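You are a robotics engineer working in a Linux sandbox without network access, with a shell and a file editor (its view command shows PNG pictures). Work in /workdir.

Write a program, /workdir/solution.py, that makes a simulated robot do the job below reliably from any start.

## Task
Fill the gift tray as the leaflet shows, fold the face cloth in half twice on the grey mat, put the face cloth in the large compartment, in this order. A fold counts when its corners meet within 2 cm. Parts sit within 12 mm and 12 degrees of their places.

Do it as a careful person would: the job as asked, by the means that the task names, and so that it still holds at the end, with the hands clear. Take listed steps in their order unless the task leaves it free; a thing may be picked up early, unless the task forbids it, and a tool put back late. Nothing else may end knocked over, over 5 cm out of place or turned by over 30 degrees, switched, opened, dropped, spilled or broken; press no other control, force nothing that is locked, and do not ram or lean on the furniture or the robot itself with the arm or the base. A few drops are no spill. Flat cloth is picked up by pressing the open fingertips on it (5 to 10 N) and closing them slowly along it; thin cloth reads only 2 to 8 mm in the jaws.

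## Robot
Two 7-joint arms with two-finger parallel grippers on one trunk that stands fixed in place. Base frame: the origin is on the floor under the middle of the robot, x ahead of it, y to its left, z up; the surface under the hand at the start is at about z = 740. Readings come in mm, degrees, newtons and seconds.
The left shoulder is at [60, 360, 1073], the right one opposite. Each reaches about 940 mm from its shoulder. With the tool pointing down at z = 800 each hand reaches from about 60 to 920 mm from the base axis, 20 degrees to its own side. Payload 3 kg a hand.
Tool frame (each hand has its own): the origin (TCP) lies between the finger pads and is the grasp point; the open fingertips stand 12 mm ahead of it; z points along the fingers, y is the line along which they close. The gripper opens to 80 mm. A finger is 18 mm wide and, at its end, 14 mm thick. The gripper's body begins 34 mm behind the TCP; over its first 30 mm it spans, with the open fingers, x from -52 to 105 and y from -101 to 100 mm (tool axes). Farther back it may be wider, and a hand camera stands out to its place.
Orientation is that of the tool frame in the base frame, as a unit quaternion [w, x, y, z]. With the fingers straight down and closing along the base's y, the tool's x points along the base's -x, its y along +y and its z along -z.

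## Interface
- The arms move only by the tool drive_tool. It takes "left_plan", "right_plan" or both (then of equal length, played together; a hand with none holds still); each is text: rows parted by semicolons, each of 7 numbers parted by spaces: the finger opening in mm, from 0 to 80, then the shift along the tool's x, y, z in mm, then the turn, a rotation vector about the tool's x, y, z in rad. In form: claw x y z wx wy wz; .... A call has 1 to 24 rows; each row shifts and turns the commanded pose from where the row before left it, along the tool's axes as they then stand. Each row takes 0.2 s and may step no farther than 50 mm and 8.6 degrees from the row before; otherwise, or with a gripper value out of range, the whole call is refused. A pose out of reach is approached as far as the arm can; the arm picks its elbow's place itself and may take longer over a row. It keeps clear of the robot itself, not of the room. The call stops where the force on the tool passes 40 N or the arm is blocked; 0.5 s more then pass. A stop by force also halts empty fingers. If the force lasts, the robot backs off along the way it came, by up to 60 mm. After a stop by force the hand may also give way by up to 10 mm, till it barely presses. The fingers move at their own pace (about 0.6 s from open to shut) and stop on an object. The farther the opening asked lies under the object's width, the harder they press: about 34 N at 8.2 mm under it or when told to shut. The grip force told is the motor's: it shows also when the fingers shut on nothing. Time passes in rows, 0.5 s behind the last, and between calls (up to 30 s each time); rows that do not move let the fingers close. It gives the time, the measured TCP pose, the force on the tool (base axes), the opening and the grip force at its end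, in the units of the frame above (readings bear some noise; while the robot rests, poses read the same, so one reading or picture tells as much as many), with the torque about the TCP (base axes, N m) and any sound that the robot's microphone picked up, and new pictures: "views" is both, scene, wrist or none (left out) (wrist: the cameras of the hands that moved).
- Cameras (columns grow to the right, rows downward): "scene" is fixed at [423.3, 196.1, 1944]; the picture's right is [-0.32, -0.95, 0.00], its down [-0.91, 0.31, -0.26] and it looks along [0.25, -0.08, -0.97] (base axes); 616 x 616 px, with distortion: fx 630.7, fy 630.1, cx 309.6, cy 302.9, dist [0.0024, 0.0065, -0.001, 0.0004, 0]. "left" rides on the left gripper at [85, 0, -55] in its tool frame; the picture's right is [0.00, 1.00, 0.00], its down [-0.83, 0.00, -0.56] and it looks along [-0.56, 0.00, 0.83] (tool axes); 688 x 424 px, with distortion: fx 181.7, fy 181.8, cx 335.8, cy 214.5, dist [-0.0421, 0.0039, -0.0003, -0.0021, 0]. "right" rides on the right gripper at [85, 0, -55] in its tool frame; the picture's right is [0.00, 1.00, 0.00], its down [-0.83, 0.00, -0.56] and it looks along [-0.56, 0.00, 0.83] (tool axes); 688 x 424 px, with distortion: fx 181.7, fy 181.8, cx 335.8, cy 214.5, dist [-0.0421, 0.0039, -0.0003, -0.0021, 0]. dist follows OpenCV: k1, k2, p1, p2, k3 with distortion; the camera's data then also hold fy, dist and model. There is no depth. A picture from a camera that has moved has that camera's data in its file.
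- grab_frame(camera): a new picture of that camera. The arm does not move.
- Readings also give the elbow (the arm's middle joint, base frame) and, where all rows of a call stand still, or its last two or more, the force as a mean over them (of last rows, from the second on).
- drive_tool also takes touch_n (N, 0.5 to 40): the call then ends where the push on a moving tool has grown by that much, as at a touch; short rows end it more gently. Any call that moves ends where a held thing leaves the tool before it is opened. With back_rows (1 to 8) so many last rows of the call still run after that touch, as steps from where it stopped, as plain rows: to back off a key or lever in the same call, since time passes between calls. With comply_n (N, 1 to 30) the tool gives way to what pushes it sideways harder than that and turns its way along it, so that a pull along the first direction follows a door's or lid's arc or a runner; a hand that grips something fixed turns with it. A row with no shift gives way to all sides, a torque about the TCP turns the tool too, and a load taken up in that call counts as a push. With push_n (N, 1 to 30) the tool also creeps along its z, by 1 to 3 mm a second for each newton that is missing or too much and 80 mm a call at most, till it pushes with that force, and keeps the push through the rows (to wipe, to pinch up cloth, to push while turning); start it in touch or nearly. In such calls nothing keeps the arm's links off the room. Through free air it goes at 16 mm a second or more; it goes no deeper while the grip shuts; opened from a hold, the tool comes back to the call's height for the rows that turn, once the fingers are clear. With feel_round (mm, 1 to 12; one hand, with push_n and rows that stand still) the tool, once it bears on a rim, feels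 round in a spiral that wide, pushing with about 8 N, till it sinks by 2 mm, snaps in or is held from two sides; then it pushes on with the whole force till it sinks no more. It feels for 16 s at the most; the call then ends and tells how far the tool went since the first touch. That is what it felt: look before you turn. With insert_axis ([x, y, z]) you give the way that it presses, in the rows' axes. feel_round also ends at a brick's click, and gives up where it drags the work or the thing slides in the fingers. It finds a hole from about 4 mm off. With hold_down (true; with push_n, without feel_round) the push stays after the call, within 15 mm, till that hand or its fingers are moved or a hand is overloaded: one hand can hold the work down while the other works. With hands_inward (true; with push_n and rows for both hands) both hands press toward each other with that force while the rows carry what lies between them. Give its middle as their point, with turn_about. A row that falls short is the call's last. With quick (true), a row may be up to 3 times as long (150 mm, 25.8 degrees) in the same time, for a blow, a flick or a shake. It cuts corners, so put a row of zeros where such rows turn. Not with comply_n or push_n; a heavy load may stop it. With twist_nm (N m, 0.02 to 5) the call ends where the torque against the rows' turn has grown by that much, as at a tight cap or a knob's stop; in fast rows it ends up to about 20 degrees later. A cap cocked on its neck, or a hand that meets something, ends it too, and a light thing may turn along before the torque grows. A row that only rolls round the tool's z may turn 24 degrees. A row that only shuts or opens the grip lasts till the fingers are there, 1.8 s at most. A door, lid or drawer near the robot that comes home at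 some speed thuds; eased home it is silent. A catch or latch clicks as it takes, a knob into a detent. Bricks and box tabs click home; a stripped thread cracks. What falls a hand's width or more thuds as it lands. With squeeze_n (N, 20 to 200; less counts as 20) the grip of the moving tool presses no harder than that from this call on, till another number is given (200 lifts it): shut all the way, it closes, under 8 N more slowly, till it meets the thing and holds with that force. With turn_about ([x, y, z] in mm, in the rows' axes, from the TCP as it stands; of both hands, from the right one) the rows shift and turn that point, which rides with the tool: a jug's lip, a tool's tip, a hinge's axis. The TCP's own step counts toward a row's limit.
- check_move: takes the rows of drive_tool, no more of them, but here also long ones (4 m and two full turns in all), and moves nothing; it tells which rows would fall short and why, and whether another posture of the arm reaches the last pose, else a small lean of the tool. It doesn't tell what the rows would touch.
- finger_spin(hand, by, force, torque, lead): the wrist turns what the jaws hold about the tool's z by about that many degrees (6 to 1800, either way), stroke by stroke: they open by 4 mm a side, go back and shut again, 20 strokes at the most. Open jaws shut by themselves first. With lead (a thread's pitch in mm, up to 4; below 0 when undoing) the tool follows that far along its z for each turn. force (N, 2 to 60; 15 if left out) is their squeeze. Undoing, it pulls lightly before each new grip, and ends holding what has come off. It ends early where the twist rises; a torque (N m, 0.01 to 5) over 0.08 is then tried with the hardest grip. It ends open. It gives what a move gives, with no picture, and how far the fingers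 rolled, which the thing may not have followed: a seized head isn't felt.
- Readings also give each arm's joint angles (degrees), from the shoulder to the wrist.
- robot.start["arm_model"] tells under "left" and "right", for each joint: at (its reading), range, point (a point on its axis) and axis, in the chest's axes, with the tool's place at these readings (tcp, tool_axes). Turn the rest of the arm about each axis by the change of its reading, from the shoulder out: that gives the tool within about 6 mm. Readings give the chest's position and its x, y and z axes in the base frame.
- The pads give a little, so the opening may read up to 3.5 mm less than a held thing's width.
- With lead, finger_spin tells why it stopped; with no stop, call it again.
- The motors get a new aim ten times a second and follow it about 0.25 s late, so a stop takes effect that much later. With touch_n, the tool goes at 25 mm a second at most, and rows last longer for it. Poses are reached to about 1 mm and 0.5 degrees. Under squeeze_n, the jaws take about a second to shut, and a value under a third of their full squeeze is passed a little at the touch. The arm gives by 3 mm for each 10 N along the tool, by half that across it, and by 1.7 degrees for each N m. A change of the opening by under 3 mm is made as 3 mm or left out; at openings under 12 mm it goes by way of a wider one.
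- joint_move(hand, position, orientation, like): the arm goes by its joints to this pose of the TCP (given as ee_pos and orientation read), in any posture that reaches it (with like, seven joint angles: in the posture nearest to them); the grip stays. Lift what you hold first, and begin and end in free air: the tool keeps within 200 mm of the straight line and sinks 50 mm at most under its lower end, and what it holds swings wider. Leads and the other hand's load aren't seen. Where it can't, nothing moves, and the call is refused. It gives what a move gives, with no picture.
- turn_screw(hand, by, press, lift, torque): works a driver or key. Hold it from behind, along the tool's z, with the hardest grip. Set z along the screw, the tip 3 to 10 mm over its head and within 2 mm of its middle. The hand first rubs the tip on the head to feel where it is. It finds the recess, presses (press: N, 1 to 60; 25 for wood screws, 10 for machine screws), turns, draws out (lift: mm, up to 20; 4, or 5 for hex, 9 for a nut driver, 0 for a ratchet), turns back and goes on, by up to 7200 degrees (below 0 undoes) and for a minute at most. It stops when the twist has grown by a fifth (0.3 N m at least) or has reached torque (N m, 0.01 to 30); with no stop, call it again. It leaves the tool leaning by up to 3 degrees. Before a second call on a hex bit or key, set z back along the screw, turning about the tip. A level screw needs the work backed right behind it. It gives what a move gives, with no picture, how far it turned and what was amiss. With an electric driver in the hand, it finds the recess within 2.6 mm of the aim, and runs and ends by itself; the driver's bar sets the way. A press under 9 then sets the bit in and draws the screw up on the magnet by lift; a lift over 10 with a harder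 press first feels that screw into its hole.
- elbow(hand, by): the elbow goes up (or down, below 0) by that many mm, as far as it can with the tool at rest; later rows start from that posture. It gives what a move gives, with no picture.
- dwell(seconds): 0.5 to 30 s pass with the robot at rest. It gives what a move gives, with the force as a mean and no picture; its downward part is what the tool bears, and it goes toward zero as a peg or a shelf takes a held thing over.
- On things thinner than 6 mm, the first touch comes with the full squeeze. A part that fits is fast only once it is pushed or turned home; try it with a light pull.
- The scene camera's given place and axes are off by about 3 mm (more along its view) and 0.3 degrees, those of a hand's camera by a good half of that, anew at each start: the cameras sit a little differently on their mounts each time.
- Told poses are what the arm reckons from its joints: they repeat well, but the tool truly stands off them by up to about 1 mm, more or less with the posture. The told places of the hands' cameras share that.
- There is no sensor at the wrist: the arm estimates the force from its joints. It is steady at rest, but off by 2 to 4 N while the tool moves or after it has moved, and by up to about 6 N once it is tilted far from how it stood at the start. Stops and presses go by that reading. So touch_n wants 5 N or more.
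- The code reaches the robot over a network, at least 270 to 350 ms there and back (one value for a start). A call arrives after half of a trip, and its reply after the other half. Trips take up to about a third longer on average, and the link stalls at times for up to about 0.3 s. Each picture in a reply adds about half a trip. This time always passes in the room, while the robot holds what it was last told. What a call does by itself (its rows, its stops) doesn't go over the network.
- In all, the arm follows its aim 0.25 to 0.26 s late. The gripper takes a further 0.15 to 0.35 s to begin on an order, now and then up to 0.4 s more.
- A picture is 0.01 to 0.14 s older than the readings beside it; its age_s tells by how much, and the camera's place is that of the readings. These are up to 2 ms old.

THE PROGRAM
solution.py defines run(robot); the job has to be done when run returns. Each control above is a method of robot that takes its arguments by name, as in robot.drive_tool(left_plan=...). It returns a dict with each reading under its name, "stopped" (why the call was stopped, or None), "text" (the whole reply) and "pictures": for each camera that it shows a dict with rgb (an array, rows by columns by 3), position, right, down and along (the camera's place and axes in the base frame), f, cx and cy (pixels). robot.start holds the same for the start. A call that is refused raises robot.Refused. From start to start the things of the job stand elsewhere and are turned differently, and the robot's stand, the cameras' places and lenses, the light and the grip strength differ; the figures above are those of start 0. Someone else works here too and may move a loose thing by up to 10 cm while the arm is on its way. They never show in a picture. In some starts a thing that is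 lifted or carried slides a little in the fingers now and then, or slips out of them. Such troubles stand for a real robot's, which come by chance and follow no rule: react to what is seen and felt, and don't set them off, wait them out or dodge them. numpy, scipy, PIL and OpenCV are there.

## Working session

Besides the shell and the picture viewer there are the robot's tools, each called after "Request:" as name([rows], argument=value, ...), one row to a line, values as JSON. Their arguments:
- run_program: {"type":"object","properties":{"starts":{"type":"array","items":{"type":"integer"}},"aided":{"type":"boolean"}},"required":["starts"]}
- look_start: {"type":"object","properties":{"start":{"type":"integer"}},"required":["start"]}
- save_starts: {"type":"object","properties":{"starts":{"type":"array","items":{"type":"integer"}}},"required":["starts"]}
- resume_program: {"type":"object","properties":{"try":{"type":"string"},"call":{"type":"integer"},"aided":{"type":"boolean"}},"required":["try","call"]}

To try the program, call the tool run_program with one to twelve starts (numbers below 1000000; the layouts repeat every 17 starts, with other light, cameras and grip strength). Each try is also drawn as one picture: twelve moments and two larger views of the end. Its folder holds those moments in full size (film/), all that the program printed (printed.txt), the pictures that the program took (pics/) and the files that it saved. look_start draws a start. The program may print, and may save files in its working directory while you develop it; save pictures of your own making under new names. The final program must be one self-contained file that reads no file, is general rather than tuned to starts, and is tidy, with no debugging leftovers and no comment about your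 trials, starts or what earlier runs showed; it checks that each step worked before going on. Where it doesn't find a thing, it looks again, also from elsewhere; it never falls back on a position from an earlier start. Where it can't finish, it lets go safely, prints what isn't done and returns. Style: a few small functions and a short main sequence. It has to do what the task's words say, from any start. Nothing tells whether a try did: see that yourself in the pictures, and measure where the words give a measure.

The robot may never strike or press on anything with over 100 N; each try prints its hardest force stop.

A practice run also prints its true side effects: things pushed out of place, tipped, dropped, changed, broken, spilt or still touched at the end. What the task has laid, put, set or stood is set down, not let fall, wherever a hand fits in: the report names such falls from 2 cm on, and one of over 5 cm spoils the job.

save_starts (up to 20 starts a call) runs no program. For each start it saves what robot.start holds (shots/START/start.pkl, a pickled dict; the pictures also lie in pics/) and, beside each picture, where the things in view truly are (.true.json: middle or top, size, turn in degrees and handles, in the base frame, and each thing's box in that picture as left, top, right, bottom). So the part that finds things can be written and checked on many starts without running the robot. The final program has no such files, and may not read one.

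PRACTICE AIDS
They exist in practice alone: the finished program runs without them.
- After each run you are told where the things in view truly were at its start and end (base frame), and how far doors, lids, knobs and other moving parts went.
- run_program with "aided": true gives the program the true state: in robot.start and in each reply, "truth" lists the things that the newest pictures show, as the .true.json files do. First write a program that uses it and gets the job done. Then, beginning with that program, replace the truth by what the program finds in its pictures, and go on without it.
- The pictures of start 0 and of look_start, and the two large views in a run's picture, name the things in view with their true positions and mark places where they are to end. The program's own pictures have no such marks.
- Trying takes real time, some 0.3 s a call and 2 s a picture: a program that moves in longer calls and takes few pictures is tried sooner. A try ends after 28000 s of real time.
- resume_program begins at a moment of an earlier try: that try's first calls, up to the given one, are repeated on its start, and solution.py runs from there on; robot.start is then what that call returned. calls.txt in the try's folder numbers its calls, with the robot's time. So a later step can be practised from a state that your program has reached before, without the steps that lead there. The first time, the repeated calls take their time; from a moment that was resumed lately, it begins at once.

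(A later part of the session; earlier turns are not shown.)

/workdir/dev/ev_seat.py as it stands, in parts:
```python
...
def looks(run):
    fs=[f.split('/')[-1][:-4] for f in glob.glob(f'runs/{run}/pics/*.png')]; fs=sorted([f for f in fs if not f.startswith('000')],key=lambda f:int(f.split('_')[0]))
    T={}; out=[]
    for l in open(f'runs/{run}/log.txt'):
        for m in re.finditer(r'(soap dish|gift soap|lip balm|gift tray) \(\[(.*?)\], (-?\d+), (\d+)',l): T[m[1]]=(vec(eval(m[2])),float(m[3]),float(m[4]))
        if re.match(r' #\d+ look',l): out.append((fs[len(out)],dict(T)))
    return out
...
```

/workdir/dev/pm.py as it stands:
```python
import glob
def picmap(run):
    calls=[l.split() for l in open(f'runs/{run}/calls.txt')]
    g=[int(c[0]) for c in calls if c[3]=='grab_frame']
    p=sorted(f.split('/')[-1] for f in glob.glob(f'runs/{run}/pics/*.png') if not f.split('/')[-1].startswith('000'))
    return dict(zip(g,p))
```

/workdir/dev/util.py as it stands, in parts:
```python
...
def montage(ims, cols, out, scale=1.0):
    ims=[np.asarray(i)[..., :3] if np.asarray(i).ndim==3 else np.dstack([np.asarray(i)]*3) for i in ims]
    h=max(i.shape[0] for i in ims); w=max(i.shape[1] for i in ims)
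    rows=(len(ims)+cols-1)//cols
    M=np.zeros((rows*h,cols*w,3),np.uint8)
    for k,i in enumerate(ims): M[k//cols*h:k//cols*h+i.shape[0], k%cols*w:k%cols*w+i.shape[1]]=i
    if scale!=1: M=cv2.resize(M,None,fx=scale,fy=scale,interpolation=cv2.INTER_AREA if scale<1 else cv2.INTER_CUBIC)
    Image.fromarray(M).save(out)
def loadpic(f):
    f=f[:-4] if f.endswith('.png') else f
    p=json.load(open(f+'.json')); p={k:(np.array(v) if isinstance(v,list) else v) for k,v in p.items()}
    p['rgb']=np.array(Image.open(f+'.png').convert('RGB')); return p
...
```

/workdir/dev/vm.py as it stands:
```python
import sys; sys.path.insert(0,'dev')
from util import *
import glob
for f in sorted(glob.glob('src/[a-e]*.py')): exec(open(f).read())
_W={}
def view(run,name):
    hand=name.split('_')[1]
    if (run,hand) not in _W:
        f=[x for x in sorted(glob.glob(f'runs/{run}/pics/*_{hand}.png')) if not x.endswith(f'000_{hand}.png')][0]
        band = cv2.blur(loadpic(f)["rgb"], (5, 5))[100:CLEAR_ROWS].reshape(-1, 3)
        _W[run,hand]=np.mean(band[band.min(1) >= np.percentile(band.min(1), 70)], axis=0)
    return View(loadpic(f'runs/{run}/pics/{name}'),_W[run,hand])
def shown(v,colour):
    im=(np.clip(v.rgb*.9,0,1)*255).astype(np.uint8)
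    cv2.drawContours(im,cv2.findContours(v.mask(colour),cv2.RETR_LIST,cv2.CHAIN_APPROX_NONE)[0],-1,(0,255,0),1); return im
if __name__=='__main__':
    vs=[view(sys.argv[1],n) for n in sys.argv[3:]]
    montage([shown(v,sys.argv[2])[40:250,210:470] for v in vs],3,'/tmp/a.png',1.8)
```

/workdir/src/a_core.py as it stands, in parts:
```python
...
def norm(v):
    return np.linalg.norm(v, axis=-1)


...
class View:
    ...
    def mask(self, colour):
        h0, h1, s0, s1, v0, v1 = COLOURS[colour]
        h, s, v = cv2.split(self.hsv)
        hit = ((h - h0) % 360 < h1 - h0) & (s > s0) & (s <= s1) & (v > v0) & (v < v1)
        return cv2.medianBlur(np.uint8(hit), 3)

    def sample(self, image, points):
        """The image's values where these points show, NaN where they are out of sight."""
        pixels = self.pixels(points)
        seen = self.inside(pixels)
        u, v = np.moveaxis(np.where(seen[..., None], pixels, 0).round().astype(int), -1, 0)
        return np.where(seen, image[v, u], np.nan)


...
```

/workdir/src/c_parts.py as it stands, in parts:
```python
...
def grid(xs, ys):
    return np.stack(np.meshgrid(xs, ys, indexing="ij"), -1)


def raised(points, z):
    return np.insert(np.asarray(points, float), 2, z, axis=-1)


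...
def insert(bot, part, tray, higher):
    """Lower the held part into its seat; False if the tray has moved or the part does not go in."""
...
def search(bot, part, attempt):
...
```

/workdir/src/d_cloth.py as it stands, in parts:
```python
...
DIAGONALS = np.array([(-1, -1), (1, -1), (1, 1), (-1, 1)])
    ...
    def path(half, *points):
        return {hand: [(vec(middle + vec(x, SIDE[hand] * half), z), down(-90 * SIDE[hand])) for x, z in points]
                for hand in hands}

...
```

```bash
cd /workdir; cat > /tmp/t.py <<'EOF'
import sys; sys.path.insert(0,'dev')
exec(open('dev/vm.py').read().split("if __name__")[0])
from pm import picmap
ims=[]
for run in ('034_start109','034_start111'):
    m=picmap(run)
    for c in (4,92,95):
        v=view(run,m[c]); ims.append(shown(v,'pink')[40:250,210:470])
        k=v.mask('pink')>0
        print(run,c,_W[run,'right'], np.percentile(v.hsv[k],[5,50,95],axis=0).round(2).tolist() if k.any() else '')
montage(ims,3,'/tmp/a.png',1.8)
EOF
python3 /tmp/t.py
```

```text
Traceback (most recent call last):
  File "/tmp/t.py", line 8, in <module>
    v=view(run,m[c]); ims.append(shown(v,'pink')[40:250,210:470])
  File "<string>", line 9, in view
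IndexError: list index out of range
```

View /tmp/a.png

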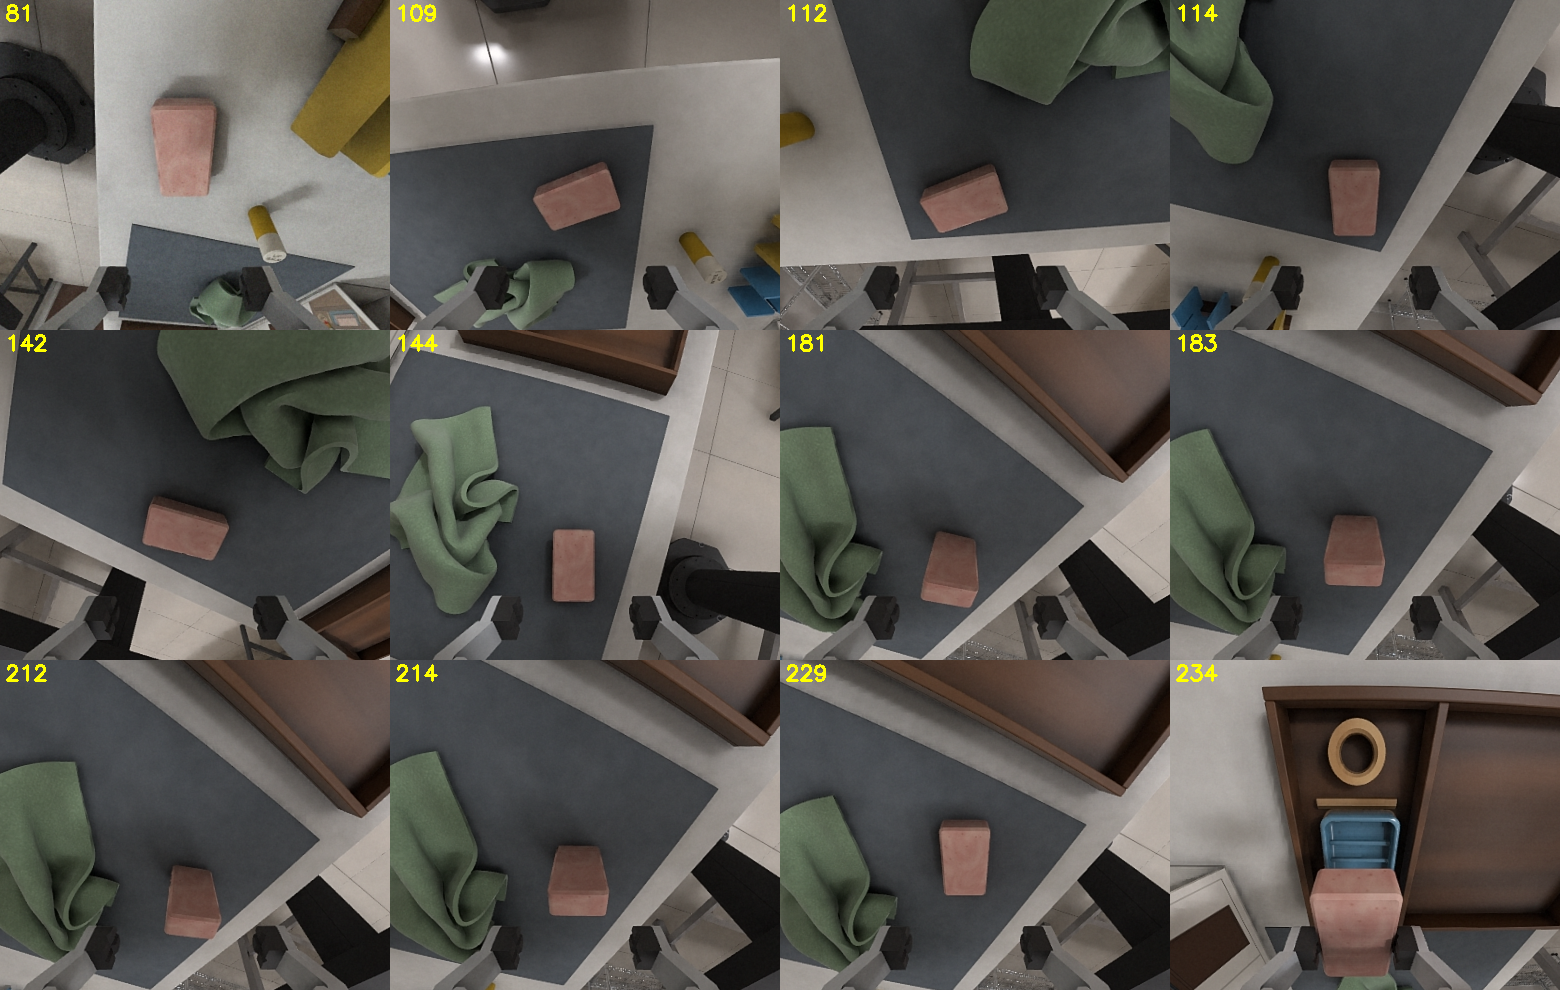

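```bash
cd /workdir; sed -i "s/return dict(zip(g,p))/return dict(zip(g,[x[:-4] for x in p]))/" dev/pm.py; python3 /tmp/t.py
```

```text
034_start109 4 [158.16288889 148.17977778 133.48206349] [[8.37, 0.16, 0.61], [10.58, 0.26, 0.89], [13.47, 0.29, 0.97]]
034_start109 92 [158.16288889 148.17977778 133.48206349] [[5.04, 0.17, 0.66], [9.71, 0.25, 1.12], [11.71, 0.28, 1.2]]
034_start109 95 [158.16288889 148.17977778 133.48206349] [[8.03, 0.17, 0.41], [14.14, 0.23, 0.65], [16.85, 0.3, 1.12]]
034_start111 4 [128.87712056 122.32235696 112.7487583 ] [[7.36, 0.16, 0.54], [10.06, 0.27, 0.78], [14.59, 0.31, 0.99]]
034_start111 92 [128.87712056 122.32235696 112.7487583 ] [[7.28, 0.2, 0.42], [10.52, 0.3, 0.77], [12.7, 0.33, 0.82]]
034_start111 95 [128.87712056 122.32235696 112.7487583 ] [[7.53, 0.21, 0.43], [10.7, 0.28, 0.82], [14.8, 0.32, 0.86]]
```

View /tmp/a.png

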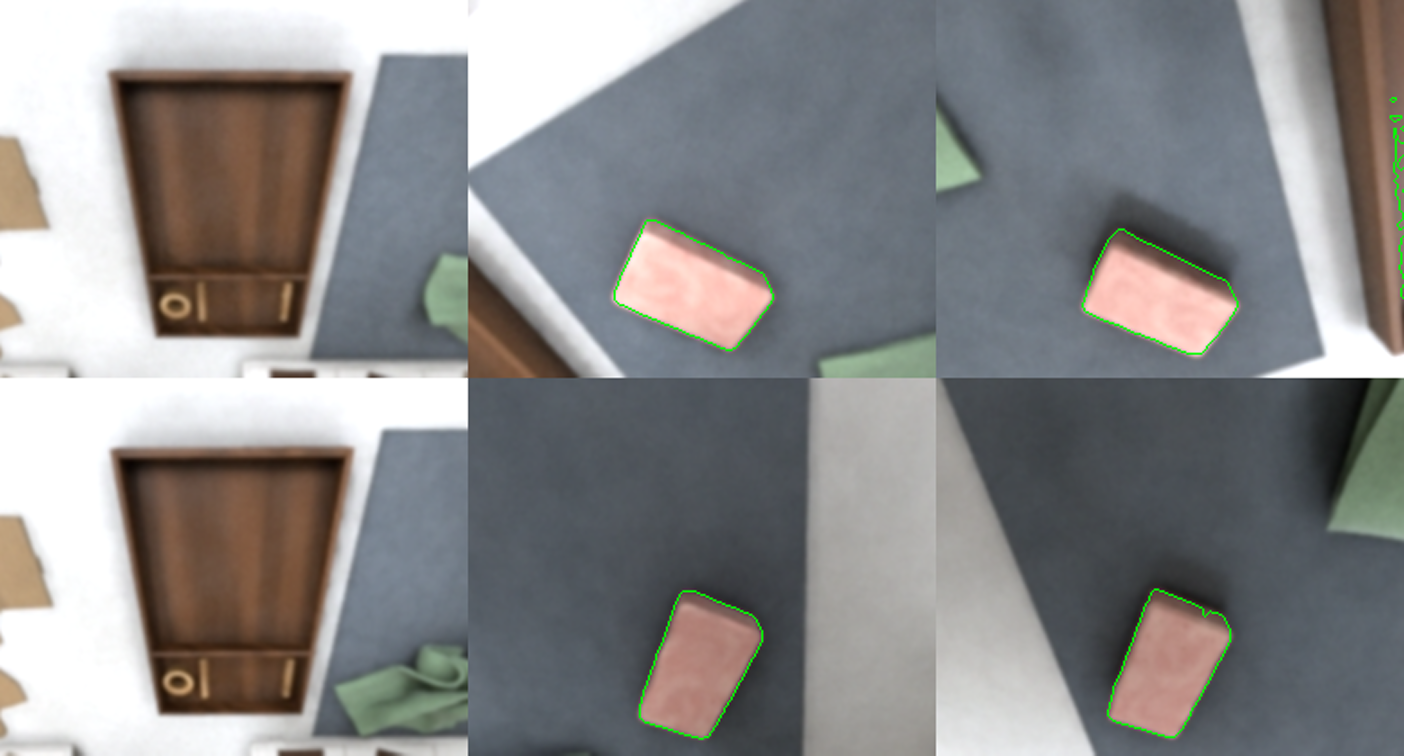

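```bash
cd /workdir; for d in runs/03[124]_start*; do echo -n "$(basename $d) "; grep -m2 "> ring_shift" $d/log.txt | sed 's/.*ERR//; s/(.*//' | tr '\n' ' '; echo; done
```

```text
031_start1  [0.8 1.1 0. ]   [ 0.3 -1.2  0. ]  
031_start10  [ 0.4 -1.1  0. ]   [-1.6  0.4  0. ]  
031_start11  [-1.8 -0.   0. ]   [-0.8 -1.   0. ]  
031_start2  [-0.2 -1.6  0. ]   [0.8 0.1 0. ]  
031_start3  [-0.9  1.2  0. ]   [-0.7 -0.3  0. ]  
031_start4  [ 1.1 -1.4  0. ]   [-1.9 -2.2  0. ]  
031_start5  [-0.2 -0.2  0. ]   [-0.2 -0.5  0. ]  
031_start9  [-3.3  1.   0. ]   [2.2 1.  0. ]  
032_start12  [-2.1  0.6  0. ]   [ 0.9 -0.7  0. ]  
032_start13  [-3.4  0.7  0. ]   [ 0.8 -0.8  0. ]  
032_start14  [ 0.1 -0.3  0. ]   [-0.2 -0.1  0. ]  
032_start15  [-2.9  0.9  0. ]   [ 2.6 -2.4  0. ]  
032_start4  [ 1.2 -1.3  0. ]   [-1.8 -2.1  0. ]  
032_start7  [-2.1  0.4  0. ]   [ 1.6 -3.6  0. ]  
032_start8  [-4.2  0.   0. ]   [1.5 0.  0. ]  
032_start9  [-3.   1.1  0. ]   [2.5 1.1 0. ]  
034_start107  [-0.7 -1.7  0. ]   [-1.7 -0.7  0. ]  
034_start109  [-0.5 -3.6  0. ]   [-0.5  2.9  0. ]  
034_start110  [-0.5 -1.3  0. ]   [ 1.5 -0.3  0. ]  
034_start111  [ 1. -2.  0.]   [-1.   0.7  0. ]  
034_start114  [-2.4  1.3  0. ]   [ 1.8 -0.4  0. ]  
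034_start115  [-0.4 -0.9  0. ]   [0.1 1.1 0. ]  
034_start116  [-3.3 -2.4  0. ]   [1.7 1.9 0. ]  
034_start117  [-1.6  0.4  0. ]   [ 2.2 -1.4  0. ]  
```

```bash
cd /workdir; for s in 110 115 116 117; do echo == $s; grep -m1 -B9 "^Looking" runs/034_start$s/log.txt | grep -v "> route" | cut -c1-200; done
```

```text
== 110
 #80 look left 
  > locate gift soap [840.8 341.  752. ] yaw 37 tilt 0 ERR [0.8 1.  0. ] -0.6 (0.1s)
  > locate lip balm [704.9 321.6 770. ] yaw -48 tilt 0 ERR [-0.1 -0.4  0. ] -15.7 (0.5s)
  > choose_grip [840.8 341.  758. ] [37.4  0.   0. ] op 64.0 clear 32 end [535.4 -79.6 760. ] [37.4  0.   0. ] (0.3s)
 #81 t174 r205 l[840.6 341.4 849.6] a[37  0  0] F[1 0 0] w63.8 j-1,1   
 #82 look left 
 #83 t178 r210 l[841.  341.4 783.5] a[37  0  0] F[2 0 0] w63.8 j-1,1   gift soap ([897, 305, 752], 26, 0)
 #84 t180 r212 l[841.6 341.6 775.9] a[37  0  0] F[-1  1  0] w63.8 j-1,1  stopped in row 5 (left hand): touch c gift soap ([898, 304, 752], 26, 0)
Looking again: the hand did not get to the gift soap
== 115
 #41 look right 
  > locate soap dish [543.1 170.3 754. ] yaw -62 tilt 0 ERR [ 0.1 -0.7  0. ] -0.1 (0.1s)
  > locate lip balm [758.2 262.  770. ] yaw 2 tilt 0 ERR [ 5.2 -1.   0. ] 25.9 (0.5s)
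 #42 t90 r109 r[519.4 215.4 850.9] a[28  0  0] F[-4 -2  0] w19.9 j22,-20   
 #43 look right 
 #44 t94 r114 r[519.6 215.3 786.9] a[28  0  0] F[-2 -2  3] w19.9 j21,-23   soap dish ([603, 175, 754], -59, 0)
 #45 t96 r115 r[519.7 215.2 763.5] a[28  0  0] F[-1 -2  1] w19.9 j21,-24   
 #46 t98 r118 r[519.8 215.2 763.7] a[28  0  0] F[-1 -2  1] w0.0 j21,-24   
Looking again: the soap dish is not in the fingers
== 116
 #79 look left 
  > locate gift soap [525.2 364.  752. ] yaw -16 tilt 0 ERR [-1.8  0.   0. ] 0.6 (0.2s)
  > locate lip balm [602.4 267.7 778.6] yaw 80 tilt 2 ERR [-7.6 -0.3  8.6] 4.5 (2.6s)
  > choose_grip [525.2 364.  758. ] [-16.4   0.   -0. ] op 64.0 clear 31 end [563.4 -75.7 760. ] [-16.4   0.   -0. ] (0.5s)
 #80 t178 r214 l[525.3 363.9 850.7] a[-17   0   0] F[-1  2 -1] w64.0 j12,-5   
 #81 look left 
 #82 t182 r219 l[525.2 363.9 781.4] a[-17   0   0] F[1 2 2] w64.0 j8,-11   gift soap ([550, 315, 752], 155, 0)
 #83 t184 r222 l[525.1 364.1 775.8] a[-17   0   0] F[0 0 3] w64.0 j8,-11  stopped in row 4 (left hand): touch c 
Looking again: the hand did not get to the gift soap
== 117
 #136 t293 r341 l[890.  217.8 850.3] a[-55  30  -5] F[2 2 1] w78.1 j20,-34   
 #137 look left 
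  > locate lip balm [935.8 211.1 770. ] yaw 2 tilt 0 ERR [0.8 0.1 0. ] -34.3 (0.2s)
  > choose_grip [935.8 211.1 782. ] [-30.   34.6 -20. ] op 43.0 clear 15 end [554.9 -75.7 784. ] [-30.   34.6 -20. ] (0.2s)
 #138 t296 r346 l[935.6 211.1 849.7] a[-30  35 -20] F[0 0 0] w43.0 j32,-19   
 #139 look left 
 #140 t300 r350 l[935.3 210.8 806.5] a[-30  35 -20] F[0 2 2] w43.0 j32,-18   
 #141 t301 r351 l[936.  210.8 802.4] a[-30  35 -20] F[ 0 -2  2] w43.0 j32,-18  stopped in row 4 (left hand): touch c 
Looking again: the hand did not get to the lip balm
```

```bash
cd /workdir; grep -n -E "look|^G|exact|shortfall|misfit" runs/034_start115/log.txt | tail -52 | cut -c1-150 | awk '/look/{printf "%s ",$2; next}{print}'; grep -o "cloth \[\[.*" runs/034_start115/log.txt | tail -14
```

```text
#318 #319 401:  > misfit 5.0 (0.0s)
#323 #326 409:  > exact_corner 3 [485.4 166.2] (0.1s)
#328 #331 415:  > exact_corner 2 [622.1 162. ] (0.1s)
#335 #338 423:  > exact_corner 0 [ 469.6 -102.8] (0.1s)
#340 #343 429:  > exact_corner 1 [ 606.6 -109. ] (0.1s)
437:G fold 19 [[2,0],[6,10],[-6,-5]] (0.0s)
#351 #352 #354 #355 445:  > misfit 6.0 (0.0s)
#359 #362 453:  > exact_corner 3 [479.3 177.4] (0.1s)
454:  > top_shortfall 17.5
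455:G short18 19 [[2,0],[6,10],[-6,-5]] (0.0s)
#366 #368 #370 #373 468:  > exact_corner 0 [471.3  32.9] (0.1s)
#375 #378 474:  > exact_corner 1 [618.6  28.7] (0.1s)
#387 #390 488:  > misfit 8.1 (0.0s)
#392 #395 494:  > exact_corner 3 [ 504.3 -208.5] (0.1s)
495:  > top_shortfall 19.0
496:G short19 22 [[3,-2],[5,5],[-10,-12]] (0.0s)
503:G slide 21 [[4,1],[7,12],[-9,-3]] by [-0. 12.] (0.0s)
#402 #405 509:  > exact_corner 3 [ 504.6 -200.7] (0.1s)
510:  > top_shortfall 17.0
511:G short17 21 [[4,1],[7,12],[-9,-3]] (0.0s)
#407 #410 #412 #415 cloth [[712,153,751],[489,165,747],[475,-103,747],[712,-110,753]] 0.91 769.0
cloth [[754,151,752],[489,165,747],[475,-102,747],[738,-110,755]] 1.0 755.0
cloth [[725,149,765],[489,165,747],[475,-102,747],[709,-104,765]] 0.96 766.0
cloth [[516,160,771],[489,165,748],[475,-102,748],[507,-94,767]] 0.52 772.0
cloth [[489,163,751],[488,165,745],[470,-101,748],[477,-100,752]] 0.52 760.0
cloth [[489,163,751],[488,165,745],[480,-87,756],[486,-81,764]] 0.48 772.0
cloth [[489,163,751],[488,165,745],[486,113,770],[493,118,776]] 0.26 797.0
cloth [[490,165,751],[488,165,745],[482,160,768],[494,175,764]] 0.27 776.0
cloth [[490,163,751],[488,165,745],[482,158,768],[493,172,763]] 0.24 786.0
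cloth [[490,157,751],[488,159,745],[483,151,769],[494,166,764]] 0.23 798.0
cloth [[519,-216,755],[516,-214,749],[507,-225,772],[521,-209,767]] 0.24 799.0
cloth [[519,-216,754],[516,-214,749],[507,-226,765],[521,-210,765]] 0.28 784.0
cloth [[519,-211,752],[516,-213,748],[507,-216,762],[522,-202,763]] 0.28 779.0
cloth [[520,-212,754],[516,-213,749],[507,-216,771],[523,-201,766]] 0.28 781.0
```

```bash
cd /workdir; cat > /tmp/t.py <<'EOF'
import sys; sys.path.insert(0,'dev')
from util import *
from pm import picmap
import re
ims=[]
for run,cs in (('034_start115',(359,362,387,402,405)),):
    m=picmap(run)
    for c in cs:
        im=loadpic(f'runs/{run}/pics/{m[c]}')['rgb'][20:300,190:490]; ims.append(np.clip(im*1.5,0,255).astype(np.uint8))
m=picmap('034_start110'); ks=sorted(m)
im=loadpic(f'runs/034_start110/pics/{m[ks[-5]]}')['rgb'][20:300,190:490]; ims.append(np.clip(im*1.5,0,255).astype(np.uint8))
montage(ims,3,'/tmp/a.png',1.7)
EOF
python3 /tmp/t.py; for d in runs/03[124]_start*; do echo -n "$(basename $d | cut -c1-3,10-) "; grep "^G" $d/log.txt | awk '{printf "%s:%s%s ",$2,$3,($2~/short/?"":$4)} END{printf "%s", $4}'; echo; done
```

```text
0311 fold:17[[1,7],[-12,13]] slide:12[[1,7],[-6,11]] fold:8[[1,7],[-4,5],[2,-1]] short10:8 short16:15 slide:12[[3,4],[-2,0],[1,-8]] short12:12 [[3,4],[-2,0],[1,-8]]
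03110 fold:15[[0,6],[-9,13]] slide:9[[1,6],[1,9]] fold:17[[1,6],[1,17],[1,2]] short16:17 slide:23[[2,11],[3,23],[2,9]] short16:23 fold:12[[1,3],[-2,12]] fold:10[[2,4],[0,10],[2,4]] short9:10 short12:8 [[3,4],[2,8],[3,0]]
03111 fold:13[[2,4],[-7,12]] fold:7[[3,5],[1,4],[6,-1]] short7:7 short14:11 [[3,3],[1,5],[1,-6]]
0312 fold:12[[1,4],[-2,12]] fold:12[[2,5],[1,9],[0,-3]] short15:12 short16:13 slide:13[[2,3],[1,11],[-1,-2]] short15:13 [[2,3],[1,11],[-1,-2]]
0313 fold:25[[-7,3],[-21,14]] slide:9[[-7,3],[-3,9]] fold:15[[-7,4],[-8,13],[-6,-1]] short16:15 short16:14 [[-5,1],[-5,10],[-4,-4]]
0314 fold:11[[-1,-1],[-9,7]] slide:9[[-1,-1],[-7,7]] fold:9[[0,4],[-6,7],[1,0]] short10:9 short14:11 [[2,3],[-4,7],[2,-3]]
0315 fold:8[[1,4],[1,8]] fold:16[[1,5],[1,16],[-1,3]] short16:16 short15:14 [[0,2],[2,11],[-1,-3]]
0319 fold:22[[-9,6],[-18,14]] slide:10[[-8,6],[-6,9]] fold:17[[-8,7],[-10,14],[-2,4]] short12:17 short14:15 [[-6,6],[-7,11],[2,-1]]
03212 fold:9[[3,3],[0,9]] fold:12[[1,5],[5,10],[-1,-1]] short14:12 short14:15 [[2,1],[5,5],[-3,-8]]
03213 fold:17[[1,6],[-11,13]] fold:10[[2,7],[-3,4],[7,4]] short4:10 short8:10 [[6,9],[-2,4],[8,1]]
03214 fold:6[[4,0],[1,6]] fold:13[[4,4],[5,8],[0,-5]] short14:13 short16:16 [[4,-1],[5,3],[-2,-12]]
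03215 fold:10[[3,-1],[2,10]] fold:9[[4,2],[5,3],[0,-5]] short10:9 short12:14 [[6,1],[7,5],[-1,-7]]
0324 fold:10[[-2,3],[-1,10]] fold:13[[-1,5],[1,8],[0,-5]] short14:13 short18:16 [[-1,0],[3,7],[0,-9]]
0327 fold:12[[4,8],[1,12]] fold:14[[5,6],[5,14],[1,5]] short12:14 short12:15 [[6,7],[7,14],[5,4]]
0328 fold:21[[2,7],[-15,15]] slide:10[[2,7],[-2,10]] fold:12[[2,6],[0,11],[2,-1]] short13:12 short14:14 [[2,5],[0,9],[3,-5]]
0329 fold:13[[3,5],[-6,12]] fold:10[[4,8],[0,9],[5,0]] short11:10 short14:12 [[5,4],[1,6],[0,-6]]
034107 fold:11[[2,3],[-5,10]] fold:15[[3,4],[4,11],[4,-4]] short18:15 short17:15 [[3,1],[4,6],[-1,-9]]
034109 
034110 fold:15[[-1,4],[-2,15]] fold:8[[0,5],[1,5],[0,-3]] short10:8 short12:11 [[1,2],[1,1],[-3,-9]]
034111 
034114 fold:10[[3,6],[2,10]] fold:13[[4,5],[3,13],[1,1]] short14:13 short15:13 [[6,3],[4,8],[1,-5]]
034115 fold:7[[1,-2],[7,1]] fold:19[[2,0],[6,10],[-6,-5]] short18:19 short19:22 slide:21[[4,1],[7,12],[-9,-3]] short17:21 [[4,1],[7,12],[-9,-3]]
034116 fold:10[[4,4],[2,10]] fold:12[[6,6],[4,5],[0,-5]] short12:12 short13:14 [[7,3],[4,3],[-2,-8]]
034117 fold:21[[0,3],[-18,12]] slide:12[[0,3],[-9,8]] fold:12[[-2,4],[-3,9],[1,-3]] short15:12 short16:14 [[0,2],[-3,6],[-2,-8]]
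```

View /tmp/a.png

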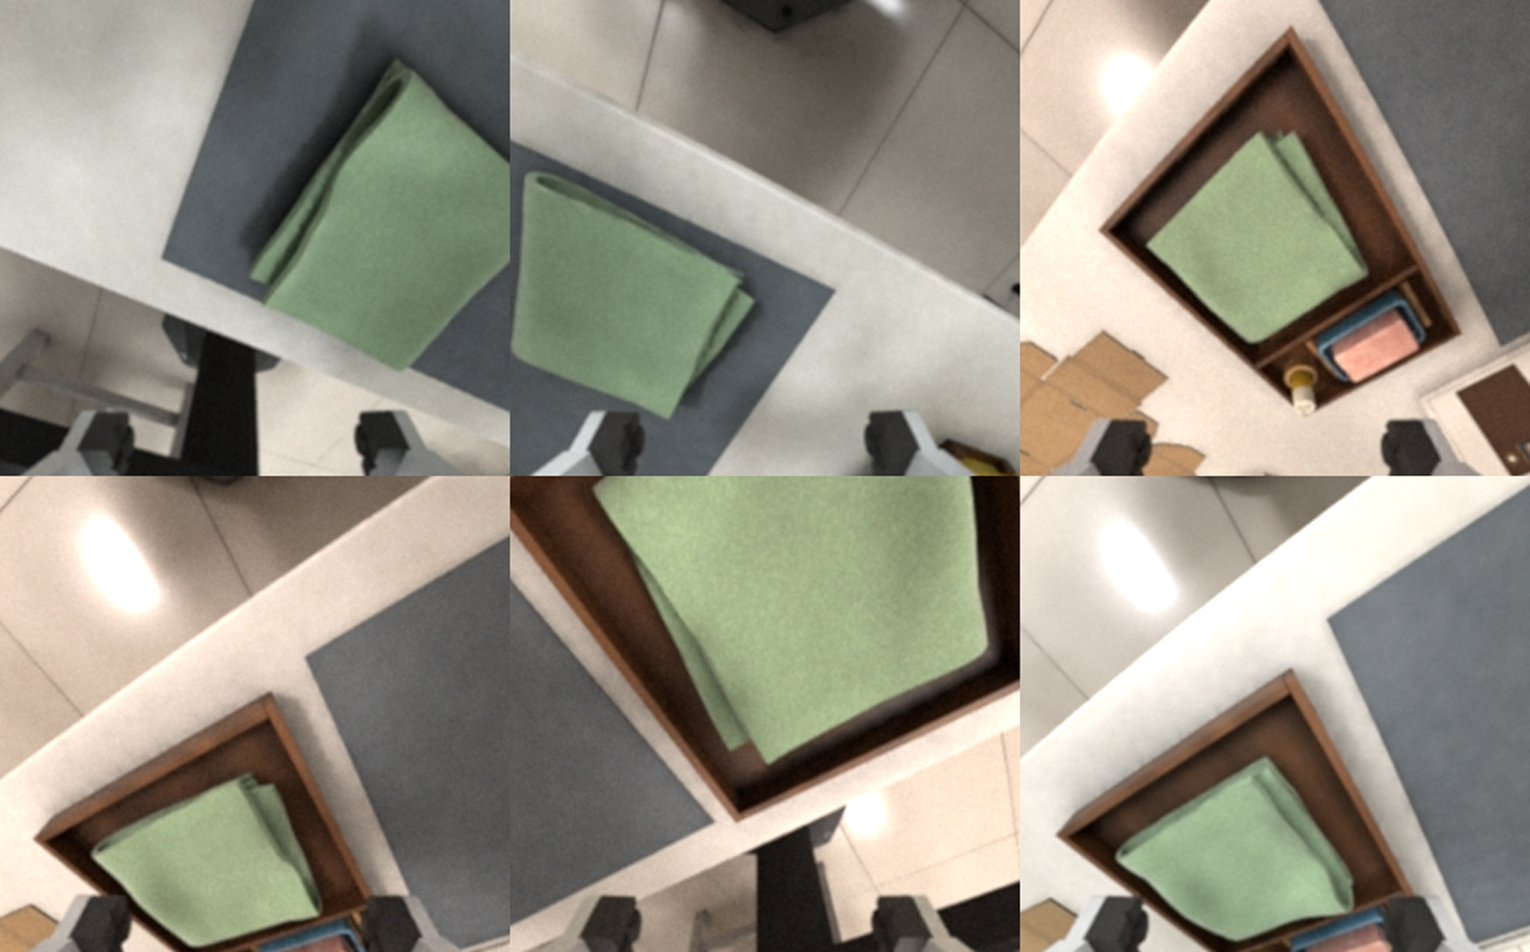

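```bash
cd /workdir; grep -m1 -B32 "^G fold" runs/034_start115/log.txt | grep -v " look " | grep -E "exact|flatten|cloth|l\[.*r\[" | cut -c1-260; echo;  grep -m1 -B32 "^G fold" runs/034_start116/log.txt | grep -v " look " | grep -E "exact|flatten|cloth|l\[.*r\[" | cut -c1-260; grep -B200 -m1 "> flatten" runs/034_start116/log.txt | grep -o "cloth \[\[.*" | tail -1
```

```text
  > exact_corner 0 [ 473.2 -103.8] (0.1s)
  > exact_corner 1 [ 742.  -112.5] (0.1s)
  > exact_corner 2 [756.5 155.5] (0.1s)
  > exact_corner 3 [486.7 166.2] (0.1s)
  > flatten  (3.2s)
 #308 t713 r1156 l[740.6 139.  785.8] a[-93  -5   1] F[ 1 -1  0] w42.8 j36,-36 r[727.5 -96.6 786. ] a[87 -5  0] F[-2 -3  1] w41.8 j21,-19   
 #309 t716 r1159 l[740.5 139.9 759. ] a[-93  -5   1] F[ 1 -1  1] w42.8 j35,-36 r[728.4 -96.4 758.7] a[87 -5  0] F[-1 -2  3] w41.8 j20,-20   
 #310 t717 r1165 l[740.7 139.9 756.5] a[-93  -5   0] F[-1  2  7] w42.4 j34,-37 r[728.4 -96.5 756.7] a[87 -5  0] F[-4 -4  7] w41.4 j20,-20   
 #311 t722 r1177 l[724.  140.7 756.4] a[-93  -5   0] F[8 1 8] w2.9 j34,-37 r[708.9 -92.  759.9] a[87 -5  0] F[-3  3 10] w2.9 j20,-20   cloth [[725,149,765],[489,165,747],[475,-102,747],[709,-104,765]] 0.96 766.0
 #312 t726 r1192 l[514.9 151.5 762.3] a[-93  -3   0] F[3 1 2] w2.9 j36,-43 r[508.3 -81.6 762.6] a[87 -3  0] F[-2 -2  8] w2.7 j21,-24   cloth [[516,160,771],[489,165,748],[475,-102,748],[507,-94,767]] 0.52 772.0
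 #313 t731 r1209 l[482.6 152.2 805.7] a[-93  -4   0] F[ 0  0 -2] w62.9 j43,-36 r[475.3 -81.5 804.1] a[87 -3  0] F[-2  0  0] w65.0 j25,-20   cloth [[489,163,751],[488,165,745],[470,-101,748],[477,-100,752]] 0.52 760.0

  > exact_corner 0 [ 535.9 -124.9] (0.1s)
  > exact_corner 1 [ 797.9 -117.7] (0.1s)
  > exact_corner 2 [793.7 150.6] (0.1s)
  > exact_corner 3 [524.8 145.1] (0.1s)
  > flatten  (2.2s)
 #262 t606 r893 l[779.5 133.8 786.4] a[-89  -5   0] F[0 2 0] w42.5 j26,-25 r[ 782.1 -101.3  787.2] a[91 -5  0] F[0 0 1] w41.8 j15,-14   
 #263 t608 r897 l[779.6 134.9 759.4] a[-89  -5   0] F[1 1 3] w42.5 j25,-26 r[ 783.5 -102.4  759.4] a[91 -5  0] F[0 0 1] w41.8 j15,-15   
 #264 t610 r902 l[779.7 134.6 756.6] a[-89  -5   0] F[-2  1  8] w42.2 j25,-26 r[ 783.8 -102.2  756.1] a[91 -4  0] F[0 0 6] w41.8 j15,-15   
 #265 t614 r913 l[761.5 133.3 757.5] a[-89  -5   0] F[ 5 -2  7] w3.7 j25,-26 r[ 766.  -102.4  756.2] a[91 -4  0] F[7 0 5] w4.4 j15,-15   cloth [[526,143,745],[762,145,763],[768,-116,746],[539,-124,745]] 0.92 764.0
 #266 t618 r928 l[554.6 133.8 763.1] a[-89  -3   0] F[2 1 3] w3.7 j26,-30 r[ 566.1 -100.   762.4] a[91 -4  0] F[ 1 -1  2] w4.4 j17,-18   cloth [[526,143,745],[555,145,769],[568,-113,753],[539,-124,745]] 0.53 769.0
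 #267 t621 r941 l[522.5 134.3 807.2] a[-89  -3   0] F[-1  2  0] w62.5 j31,-26 r[ 533.4 -101.1  806.6] a[91 -3  0] F[0 1 0] w62.5 j20,-15   cloth [[526,143,745],[530,147,750],[541,-114,762],[539,-124,745]] 0.53 762.0
cloth [[526,143,745],[791,148,753],[797,-117,745],[539,-124,745]] 1.0 754.0
```

```bash
cd /workdir; cat > dev/ev_n.py <<'EOF'
import sys,re,os; sys.path.insert(0,'dev')
exec(open('dev/vm.py').read().split("if __name__")[0])
from pm import picmap
def cases(pat):
    for d in sorted(glob.glob(pat)):
        if not os.path.exists(d+'/log.txt'): continue
        run=d.split('/')[-1]; looks=[]; n=0; C=None
        pics=[f.split('/')[-1][:-4] for f in sorted(glob.glob(f'{d}/pics/*.png')) if not f.split('/')[-1].startswith('000')]
        L=open(d+'/log.txt').read().split('\n')
        nl=sum(' look ' in l for l in L); pics=pics[len(pics)-nl:]
        for l in L:
            if ' look ' in l: looks.append(pics[n]); n+=1
            m=re.search(r'cloth (\[\[.*?\]\])',l)
            if m: C=np.array(eval(m.group(1)),float)
            m=re.match(r'  > exact_corner 3 \[(.*)\]',l)
            if m: c3=np.array(m.group(1).split(),float)
            m=re.match(r'  > top_shortfall (\S+)',l)
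            if m: yield run,looks[-2:],c3,float(m.group(1)),C[np.argsort(C[:,2])]
if __name__=='__main__':
  for run,ls,c3,short,C in cases('runs/03*'):
    floor=746 if c3[1]<-100 else 742
    way=DIAGONALS[3]; steps=np.arange(-28,28.1,0.5); cells=c3+grid(steps,steps); b=[]
    for l in ls:
        v=view(run,l)
        cloth=cells[cv2.medianBlur(np.uint8(v.sample(v.mask("green"),raised(cells,floor+13))>0),5)>0]
        cloth=cloth[cloth@way>np.max(cloth@way)-12]
        b.append(np.max(cloth*way,0).sum()-np.max(cloth@way))
    g=max(norm(a-b_) for a in C[:,:2] for b_ in C[:,:2])
    print(run[:3]+run[9:],'T' if floor>742 else 'M','gap %.0f'%g,'3-4',(C[2]-C[3])[:2].astype(int),'1-4',(C[0]-C[3])[:2].astype(int),'short',short,'blunt',*b)
EOF
python3 dev/ev_n.py
```

```text
0311 M gap 8 3-4 [-6  6] 1-4 [-2  1] short 9.5 blunt 7.0 7.0
0311 T gap 13 3-4 [-6  9] 1-4 [-4  9] short 16.0 blunt 3.5 4.5
0311 T gap 12 3-4 [-3  8] 1-4 [-1  8] short 12.0 blunt 5.5 4.5
03110 M gap 17 3-4 [ 0 15] 1-4 [-1 -2] short 16.0 blunt 3.0 9.5
03110 M gap 23 3-4 [ 1 14] 1-4 [-2 -9] short 15.5 blunt 6.5 8.5
03110 M gap 10 3-4 [-2  6] 1-4 [-2 -4] short 9.0 blunt 6.5 12.5
03110 T gap 8 3-4 [-2  7] 1-4 [-4 -1] short 11.5 blunt 6.499999999999886 7.499999999999886
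03111 M gap 7 3-4 [-5  5] 1-4 [-6  1] short 7.0 blunt 7.5 9.0
03111 T gap 10 3-4 [-1 10] 1-4 [-1  5] short 13.5 blunt 7.5 4.5
0312 M gap 12 3-4 [ 1 12] 1-4 [0 3] short 15.0 blunt 7.0 11.5
0312 T gap 13 3-4 [ 2 13] 1-4 [0 7] short 16.5 blunt 9.0 6.0
0312 T gap 13 3-4 [ 2 13] 1-4 [1 2] short 15.0 blunt 9.0 10.0
0313 M gap 15 3-4 [-2 14] 1-4 [6 1] short 15.5 blunt 3.5 6.0
0313 T gap 14 3-4 [-1 14] 1-4 [4 4] short 15.5 blunt 5.0 5.5
0314 M gap 10 3-4 [-7  7] 1-4 [-1  0] short 10.5 blunt 4.0 7.5
0314 T gap 12 3-4 [-6 10] 1-4 [-2  3] short 13.5 blunt 2.5 6.5
0315 M gap 16 3-4 [ 2 13] 1-4 [ 1 -3] short 15.5 blunt 8.0 5.5
0315 T gap 14 3-4 [ 3 14] 1-4 [1 3] short 15.0 blunt 10.0 8.5
0319 M gap 17 3-4 [-8 10] 1-4 [ 2 -4] short 12.5 blunt 2.0 4.0
0319 T gap 14 3-4 [-10  10] 1-4 [-3 -1] short 14.0 blunt 3.5 4.0
03212 M gap 13 3-4 [ 6 11] 1-4 [1 1] short 13.5 blunt 11.5 14.5
03212 T gap 13 3-4 [ 7 11] 1-4 [2 6] short 14.5 blunt 14.0 2.5
03213 M gap 10 3-4 [-10   0] 1-4 [-7 -4] short 4.5 blunt 7.5 7.0
03213 T gap 11 3-4 [-11   1] 1-4 [-8 -2] short 7.5 blunt 4.5 8.5
03214 M gap 14 3-4 [ 5 13] 1-4 [0 5] short 13.5 blunt 10.5 15.5
03214 T gap 17 3-4 [ 7 15] 1-4 [ 2 12] short 16.5 blunt 14.0 3.0
03215 M gap 9 3-4 [5 8] 1-4 [0 5] short 10.0 blunt 14.0 8.5
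03215 T gap 14 3-4 [ 8 12] 1-4 [1 7] short 12.0 blunt 12.0 4.5
0324 M gap 13 3-4 [ 1 13] 1-4 [0 5] short 14.0 blunt 6.5 10.0
0324 T gap 16 3-4 [ 3 16] 1-4 [0 9] short 17.5 blunt 10.0 6.0
0327 M gap 15 3-4 [4 9] 1-4 [-1 -5] short 12.5 blunt 13.5 14.5
0327 T gap 16 3-4 [1 9] 1-4 [-6 -5] short 11.5 blunt 8.5 12.5
0328 M gap 12 3-4 [-2 12] 1-4 [-2  1] short 13.0 blunt 3.0 9.5
0328 T gap 14 3-4 [-3 14] 1-4 [-3  5] short 14.5 blunt 2.5 7.0
0329 M gap 10 3-4 [-5  9] 1-4 [-5  0] short 11.0 blunt 5.5 9.0
0329 T gap 11 3-4 [ 0 11] 1-4 [-1  5] short 14.5 blunt 9.0 6.0
034107 M gap 15 3-4 [ 0 15] 1-4 [-4  4] short 17.5 blunt 5.5 12.5
034107 T gap 14 3-4 [ 4 13] 1-4 [0 7] short 17.0 blunt 12.0 6.0
034110 M gap 8 3-4 [1 8] 1-4 [0 3] short 10.0 blunt 10.0 7.0
034110 T gap 10 3-4 [3 9] 1-4 [1 8] short 12.5 blunt 11.0 4.0
034114 M gap 13 3-4 [ 2 12] 1-4 [-1 -1] short 14.0 blunt 9.5 13.0
034114 T gap 13 3-4 [ 3 13] 1-4 [-1  5] short 15.0 blunt 11.0 7.5
034115 M gap 19 3-4 [12 15] 1-4 [6 5] short 17.5 blunt 18.0 16.0
034115 T gap 21 3-4 [14 16] 1-4 [ 9 11] short 19.0 blunt 19.5 5.5
034115 T gap 22 3-4 [16 15] 1-4 [9 3] short 17.0 blunt 13.0 17.0
034116 M gap 13 3-4 [ 4 10] 1-4 [0 5] short 11.5 blunt 13.0 10.0
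034116 T gap 15 3-4 [ 6 12] 1-4 [2 9] short 13.0 blunt 11.5 4.0
034117 M gap 13 3-4 [-4 12] 1-4 [-1  3] short 15.0 blunt 2.5 6.5
034117 T gap 14 3-4 [-1 14] 1-4 [2 8] short 16.0 blunt 4.0 4.0
```

```bash
cd /workdir; for d in runs/03[124]_start*; do echo -n "$(basename $d | cut -c1-3,10-): "; grep -A5 "> hang" $d/log.txt | grep "> set_down" | awk '{printf "%s ",$3}'; echo -n " | "; done; echo; for d in runs/03[1234]_start*; do awk -v d=$(basename $d) '{dt=$2-p; p=$2; if(dt>8.5 && $4=="drive_tool") s=s" "$1":"int(dt)} END{print d,s}' $d/calls.txt; done | grep 033; grep -B9 -A1 "#205 " runs/034_start115/log.txt | cut -c1-170
```

```text
0311: -0.2 0.0 -0.1  | 03110: 0.4 7.0 0.0  | 03111: -0.5 -0.2 0.1  | 0312: 10.1 4.2 0.2 12.5  | 0313: -0.3 0.2 0.4 0.1  | 0314: 0.0 0.1 0.0 0.0  | 0315: -4.1 0.6 7.8 0.0  | 0319: -0.1 0.1 14.0  | 03212: -0.1 0.3 -0.1  | 03213: 0.4 0.1 0.1  | 03214: 0.1 0.3 -0.4  | 03215: 0.1 0.4 -0.6  | 0324: 0.3 0.1 -0.2  | 0327: 0.3 0.4 -0.3  | 0328: -0.2 -0.2 13.3  | 0329: 0.0 -0.1 -0.1  | 034107: 6.5 0.2 0.0  | 034109: 0.0  | 034110: -0.2 -0.1 0.1  | 034111: 0.2  | 034114: -0.2 0.2 0.1  | 034115: 0.1 0.1 13.4  | 034116: -0.2 6.7 13.5  | 034117: 0.0 -0.2 0.0  | 
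033_start102  218:9
033_start103  215:8 230:13 244:8
033_start104  214:8 257:8
033_start105  192:8 243:9
033_start106  217:9 282:9
033_start107  238:17 316:13 346:9
033_start108  108:9
033_start112  42:10 229:9
033_start113 
033_start118  202:9
 #198 t438 r513 r[538.  167.2 806.4] a[90  0  0] F[ 0 -2  0] w42.6 j28,-30   
 #199 t440 r515 r[538.3 166.  781.8] a[90  0  0] F[-1  2  1] w42.6 j27,-30   
 #200 t442 r517 r[538.4 165.9 781.7] a[90  0  0] F[-2  1  1] w20.3 j27,-30   lip balm ([538, 167, 772], -114, 1)
 #201 t447 r527 r[ 702.5 -267.9  860. ] a[90  0  0] F[-3 -1  0] w20.3 j29,-24   lip balm ([702, -267, 850], -114, 1)
 #202 t448 r529 r[ 718.4 -310.7  860.3] a[90  0  0] F[-1 -1  0] w20.3 j28,-24   lip balm ([718, -310, 851], -114, 1)
 #203 look right lip balm ([718, -310, 850], -114, 1)
  > ring_shift [0.8 0.2 0. ] ERR [0.9 0.6 0. ] (0.0s)
  > hang 0.0 (0.0s)
 #204 t450 r533 r[ 718.9 -341.4  859.4] a[90  0  0] F[-1 -1  1] w20.3 j28,-23   lip balm ([719, -340, 850], -114, 1)
 #205 t452 r536 r[ 718.5 -339.7  810.6] a[90  0  0] F[-2 -2 -1] w20.3 j25,-25   lip balm ([718, -338, 801], -114, 1)
 #206 t454 r539 r[ 719.  -340.7  799.1] a[90  0  0] F[-3 -1  2] w20.3 j24,-26  stopped in row 7 (right hand): touch  lip balm ([719, -340, 790], -114, 1)
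```

```bash
cd /workdir; python3 - <<'EOF'
import glob,re,numpy as np
for d in sorted(glob.glob('runs/03[124]_start*')):
    L=open(d+'/log.txt').read().split('\n')
    tray=np.array(eval(re.search(r'gift tray \((\[.*?\])',open(d+'/log.txt').read()).group(1)))
    idx=[i for i,l in enumerate(L) if '> hang' in l and 'lip balm' in L[i+1]]
    for i in idx:
        out=[]
        for l in L[i+1:i+7]:
            m=re.search(r' r\[(.*?)\] a',l); b=re.search(r'lip balm \((\[.*?\]), -?\d+, (\d+)',l)
            if m: out.append(str((np.array(m.group(1).split(),float)-tray-[94,-65.5,32]).round(1).tolist()).replace(' ','')+(str((np.array(eval(b.group(1)))-tray-[94,-65.5,22])[:2].tolist()).replace(' ','')+b.group(2) if b else ''))
            elif 'set_down' in l: out.append('SD'+l.split()[2]); break
        print(d[5:8]+d[14:],*out)
EOF
```

```text
0311 [0.9,-0.1,74.5][0.0,-0.5]1 [-0.2,0.8,24.1][-1.0,-0.5]1 [1.5,-0.3,-0.1][1.0,-1.5]1 SD-0.1
03110 [0.3,-0.7,73.2][0.0,-0.5]1 [-1.1,0.0,23.8][-1.0,0.5]1 [-0.6,-1.7,-0.3][-1.0,-1.5]1 SD0.0
03111 [-0.2,0.4,74.3][0.0,0.5]1 [-1.1,-1.1,23.5][-1.0,-0.5]1 [-0.8,-0.6,-0.5][0.0,0.5]1 SD0.1
0312 [-0.1,-0.8,74.6][0.0,0.5]0 [0.9,-0.6,24.1][1.0,0.5]1 [0.9,-1.1,12.5][1.0,-0.5]1 SD12.5
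0313 [-0.6,0.4,74.8][-1.0,-0.5]0 [-0.8,0.0,24.1][-1.0,-0.5]0 [-1.1,0.1,0.2][-1.0,-0.5]0 SD0.1
0314 [-0.6,-1.8,75.9][0.0,-1.5]1 [0.4,-1.9,25.2][0.0,-1.5]1 [0.6,-1.4,0.6][1.0,-1.5]1 SD0.0
0315 [0.1,-0.7,74.6][0.0,-1.5]1 [0.6,-0.3,25.2][0.0,-0.5]1 [0.5,0.2,1.1][0.0,-0.5]1 SD0.0
0319 [0.6,1.6,75.4][0.0,-1.5]1 [-0.9,0.5,23.3][-1.0,-3.5]1 [-0.5,1.0,13.0][-1.0,-2.5]1 SD14.0
03212 [-1.5,-1.0,74.4][-1.0,-0.5]1 [-0.6,-0.4,24.3][0.0,0.5]1 [-0.3,-0.3,-0.1][0.0,0.5]1 SD-0.1
03213 [-0.5,-0.4,73.8][0.0,0.5]1 [-1.2,-0.4,24.0][-1.0,0.5]0 [-1.1,-1.3,0.3][-1.0,-0.5]0 SD0.1
03214 [0.2,-0.3,74.1][0.0,-0.5]1 [0.1,0.2,24.3][0.0,-0.5]1 [-0.1,-0.7,0.2][0.0,-1.5]1 SD-0.4
03215 [0.3,-0.6,73.7][0.0,-0.5]2 [0.1,-0.7,24.1][0.0,-0.5]1 [0.0,-0.9,-0.7][0.0,-0.5]1 SD-0.6
0324 [-0.5,-1.4,73.6][0.0,0.5]0 [0.2,-0.9,23.9][0.0,0.5]0 [0.5,-1.7,-0.5][1.0,-0.5]0 SD-0.2
0327 [-0.5,-0.9,74.9][-1.0,0.5]1 [0.4,-0.8,23.5][0.0,0.5]1 [-0.3,-1.1,0.0][0.0,-0.5]1 SD-0.3
0328 [-0.8,0.6,75.7][0.0,1.5]0 [-1.4,1.5,23.6][-1.0,2.5]0 [-1.3,0.4,13.1][-1.0,0.5]0 SD13.3
0329 [-1.3,0.5,74.7][-1.0,0.5]1 [-0.9,0.5,23.8][-1.0,0.5]1 [-0.5,0.5,0.1][0.0,0.5]1 SD-0.1
034107 [-1.1,-1.6,75.2][-1.0,-0.5]1 [-0.5,-0.6,23.7][-1.0,0.5]0 [0.1,-0.4,-0.3][0.0,0.5]1 SD0.0
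034110 [0.6,-1.1,75.0][0.0,-0.5]1 [0.5,-0.7,24.0][0.0,0.5]1 [0.6,-1.1,0.2][0.0,0.5]1 SD0.1
034114 [-0.7,-0.1,75.8][-1.0,-0.5]0 [0.2,-0.3,24.6][0.0,-1.5]0 [-0.8,-0.3,0.3][-1.0,-1.5]0 SD0.1
034115 [-0.1,-0.9,73.4][0.0,0.5]1 [-0.5,0.8,24.6][-1.0,2.5]1 [0.0,-0.2,13.1][0.0,0.5]1 SD13.4
034116 [-0.3,0.8,75.6][0.0,-2.5]1 [-0.7,0.6,23.8][0.0,-2.5]1 [-0.4,1.4,13.5][0.0,-1.5]1 SD13.5
034117 [0.5,-0.5,75.0][1.0,0.5]0 [-0.1,-0.9,23.2][0.0,-0.5]0 [0.8,-1.5,-0.5][1.0,-0.5]0 SD0.0
```

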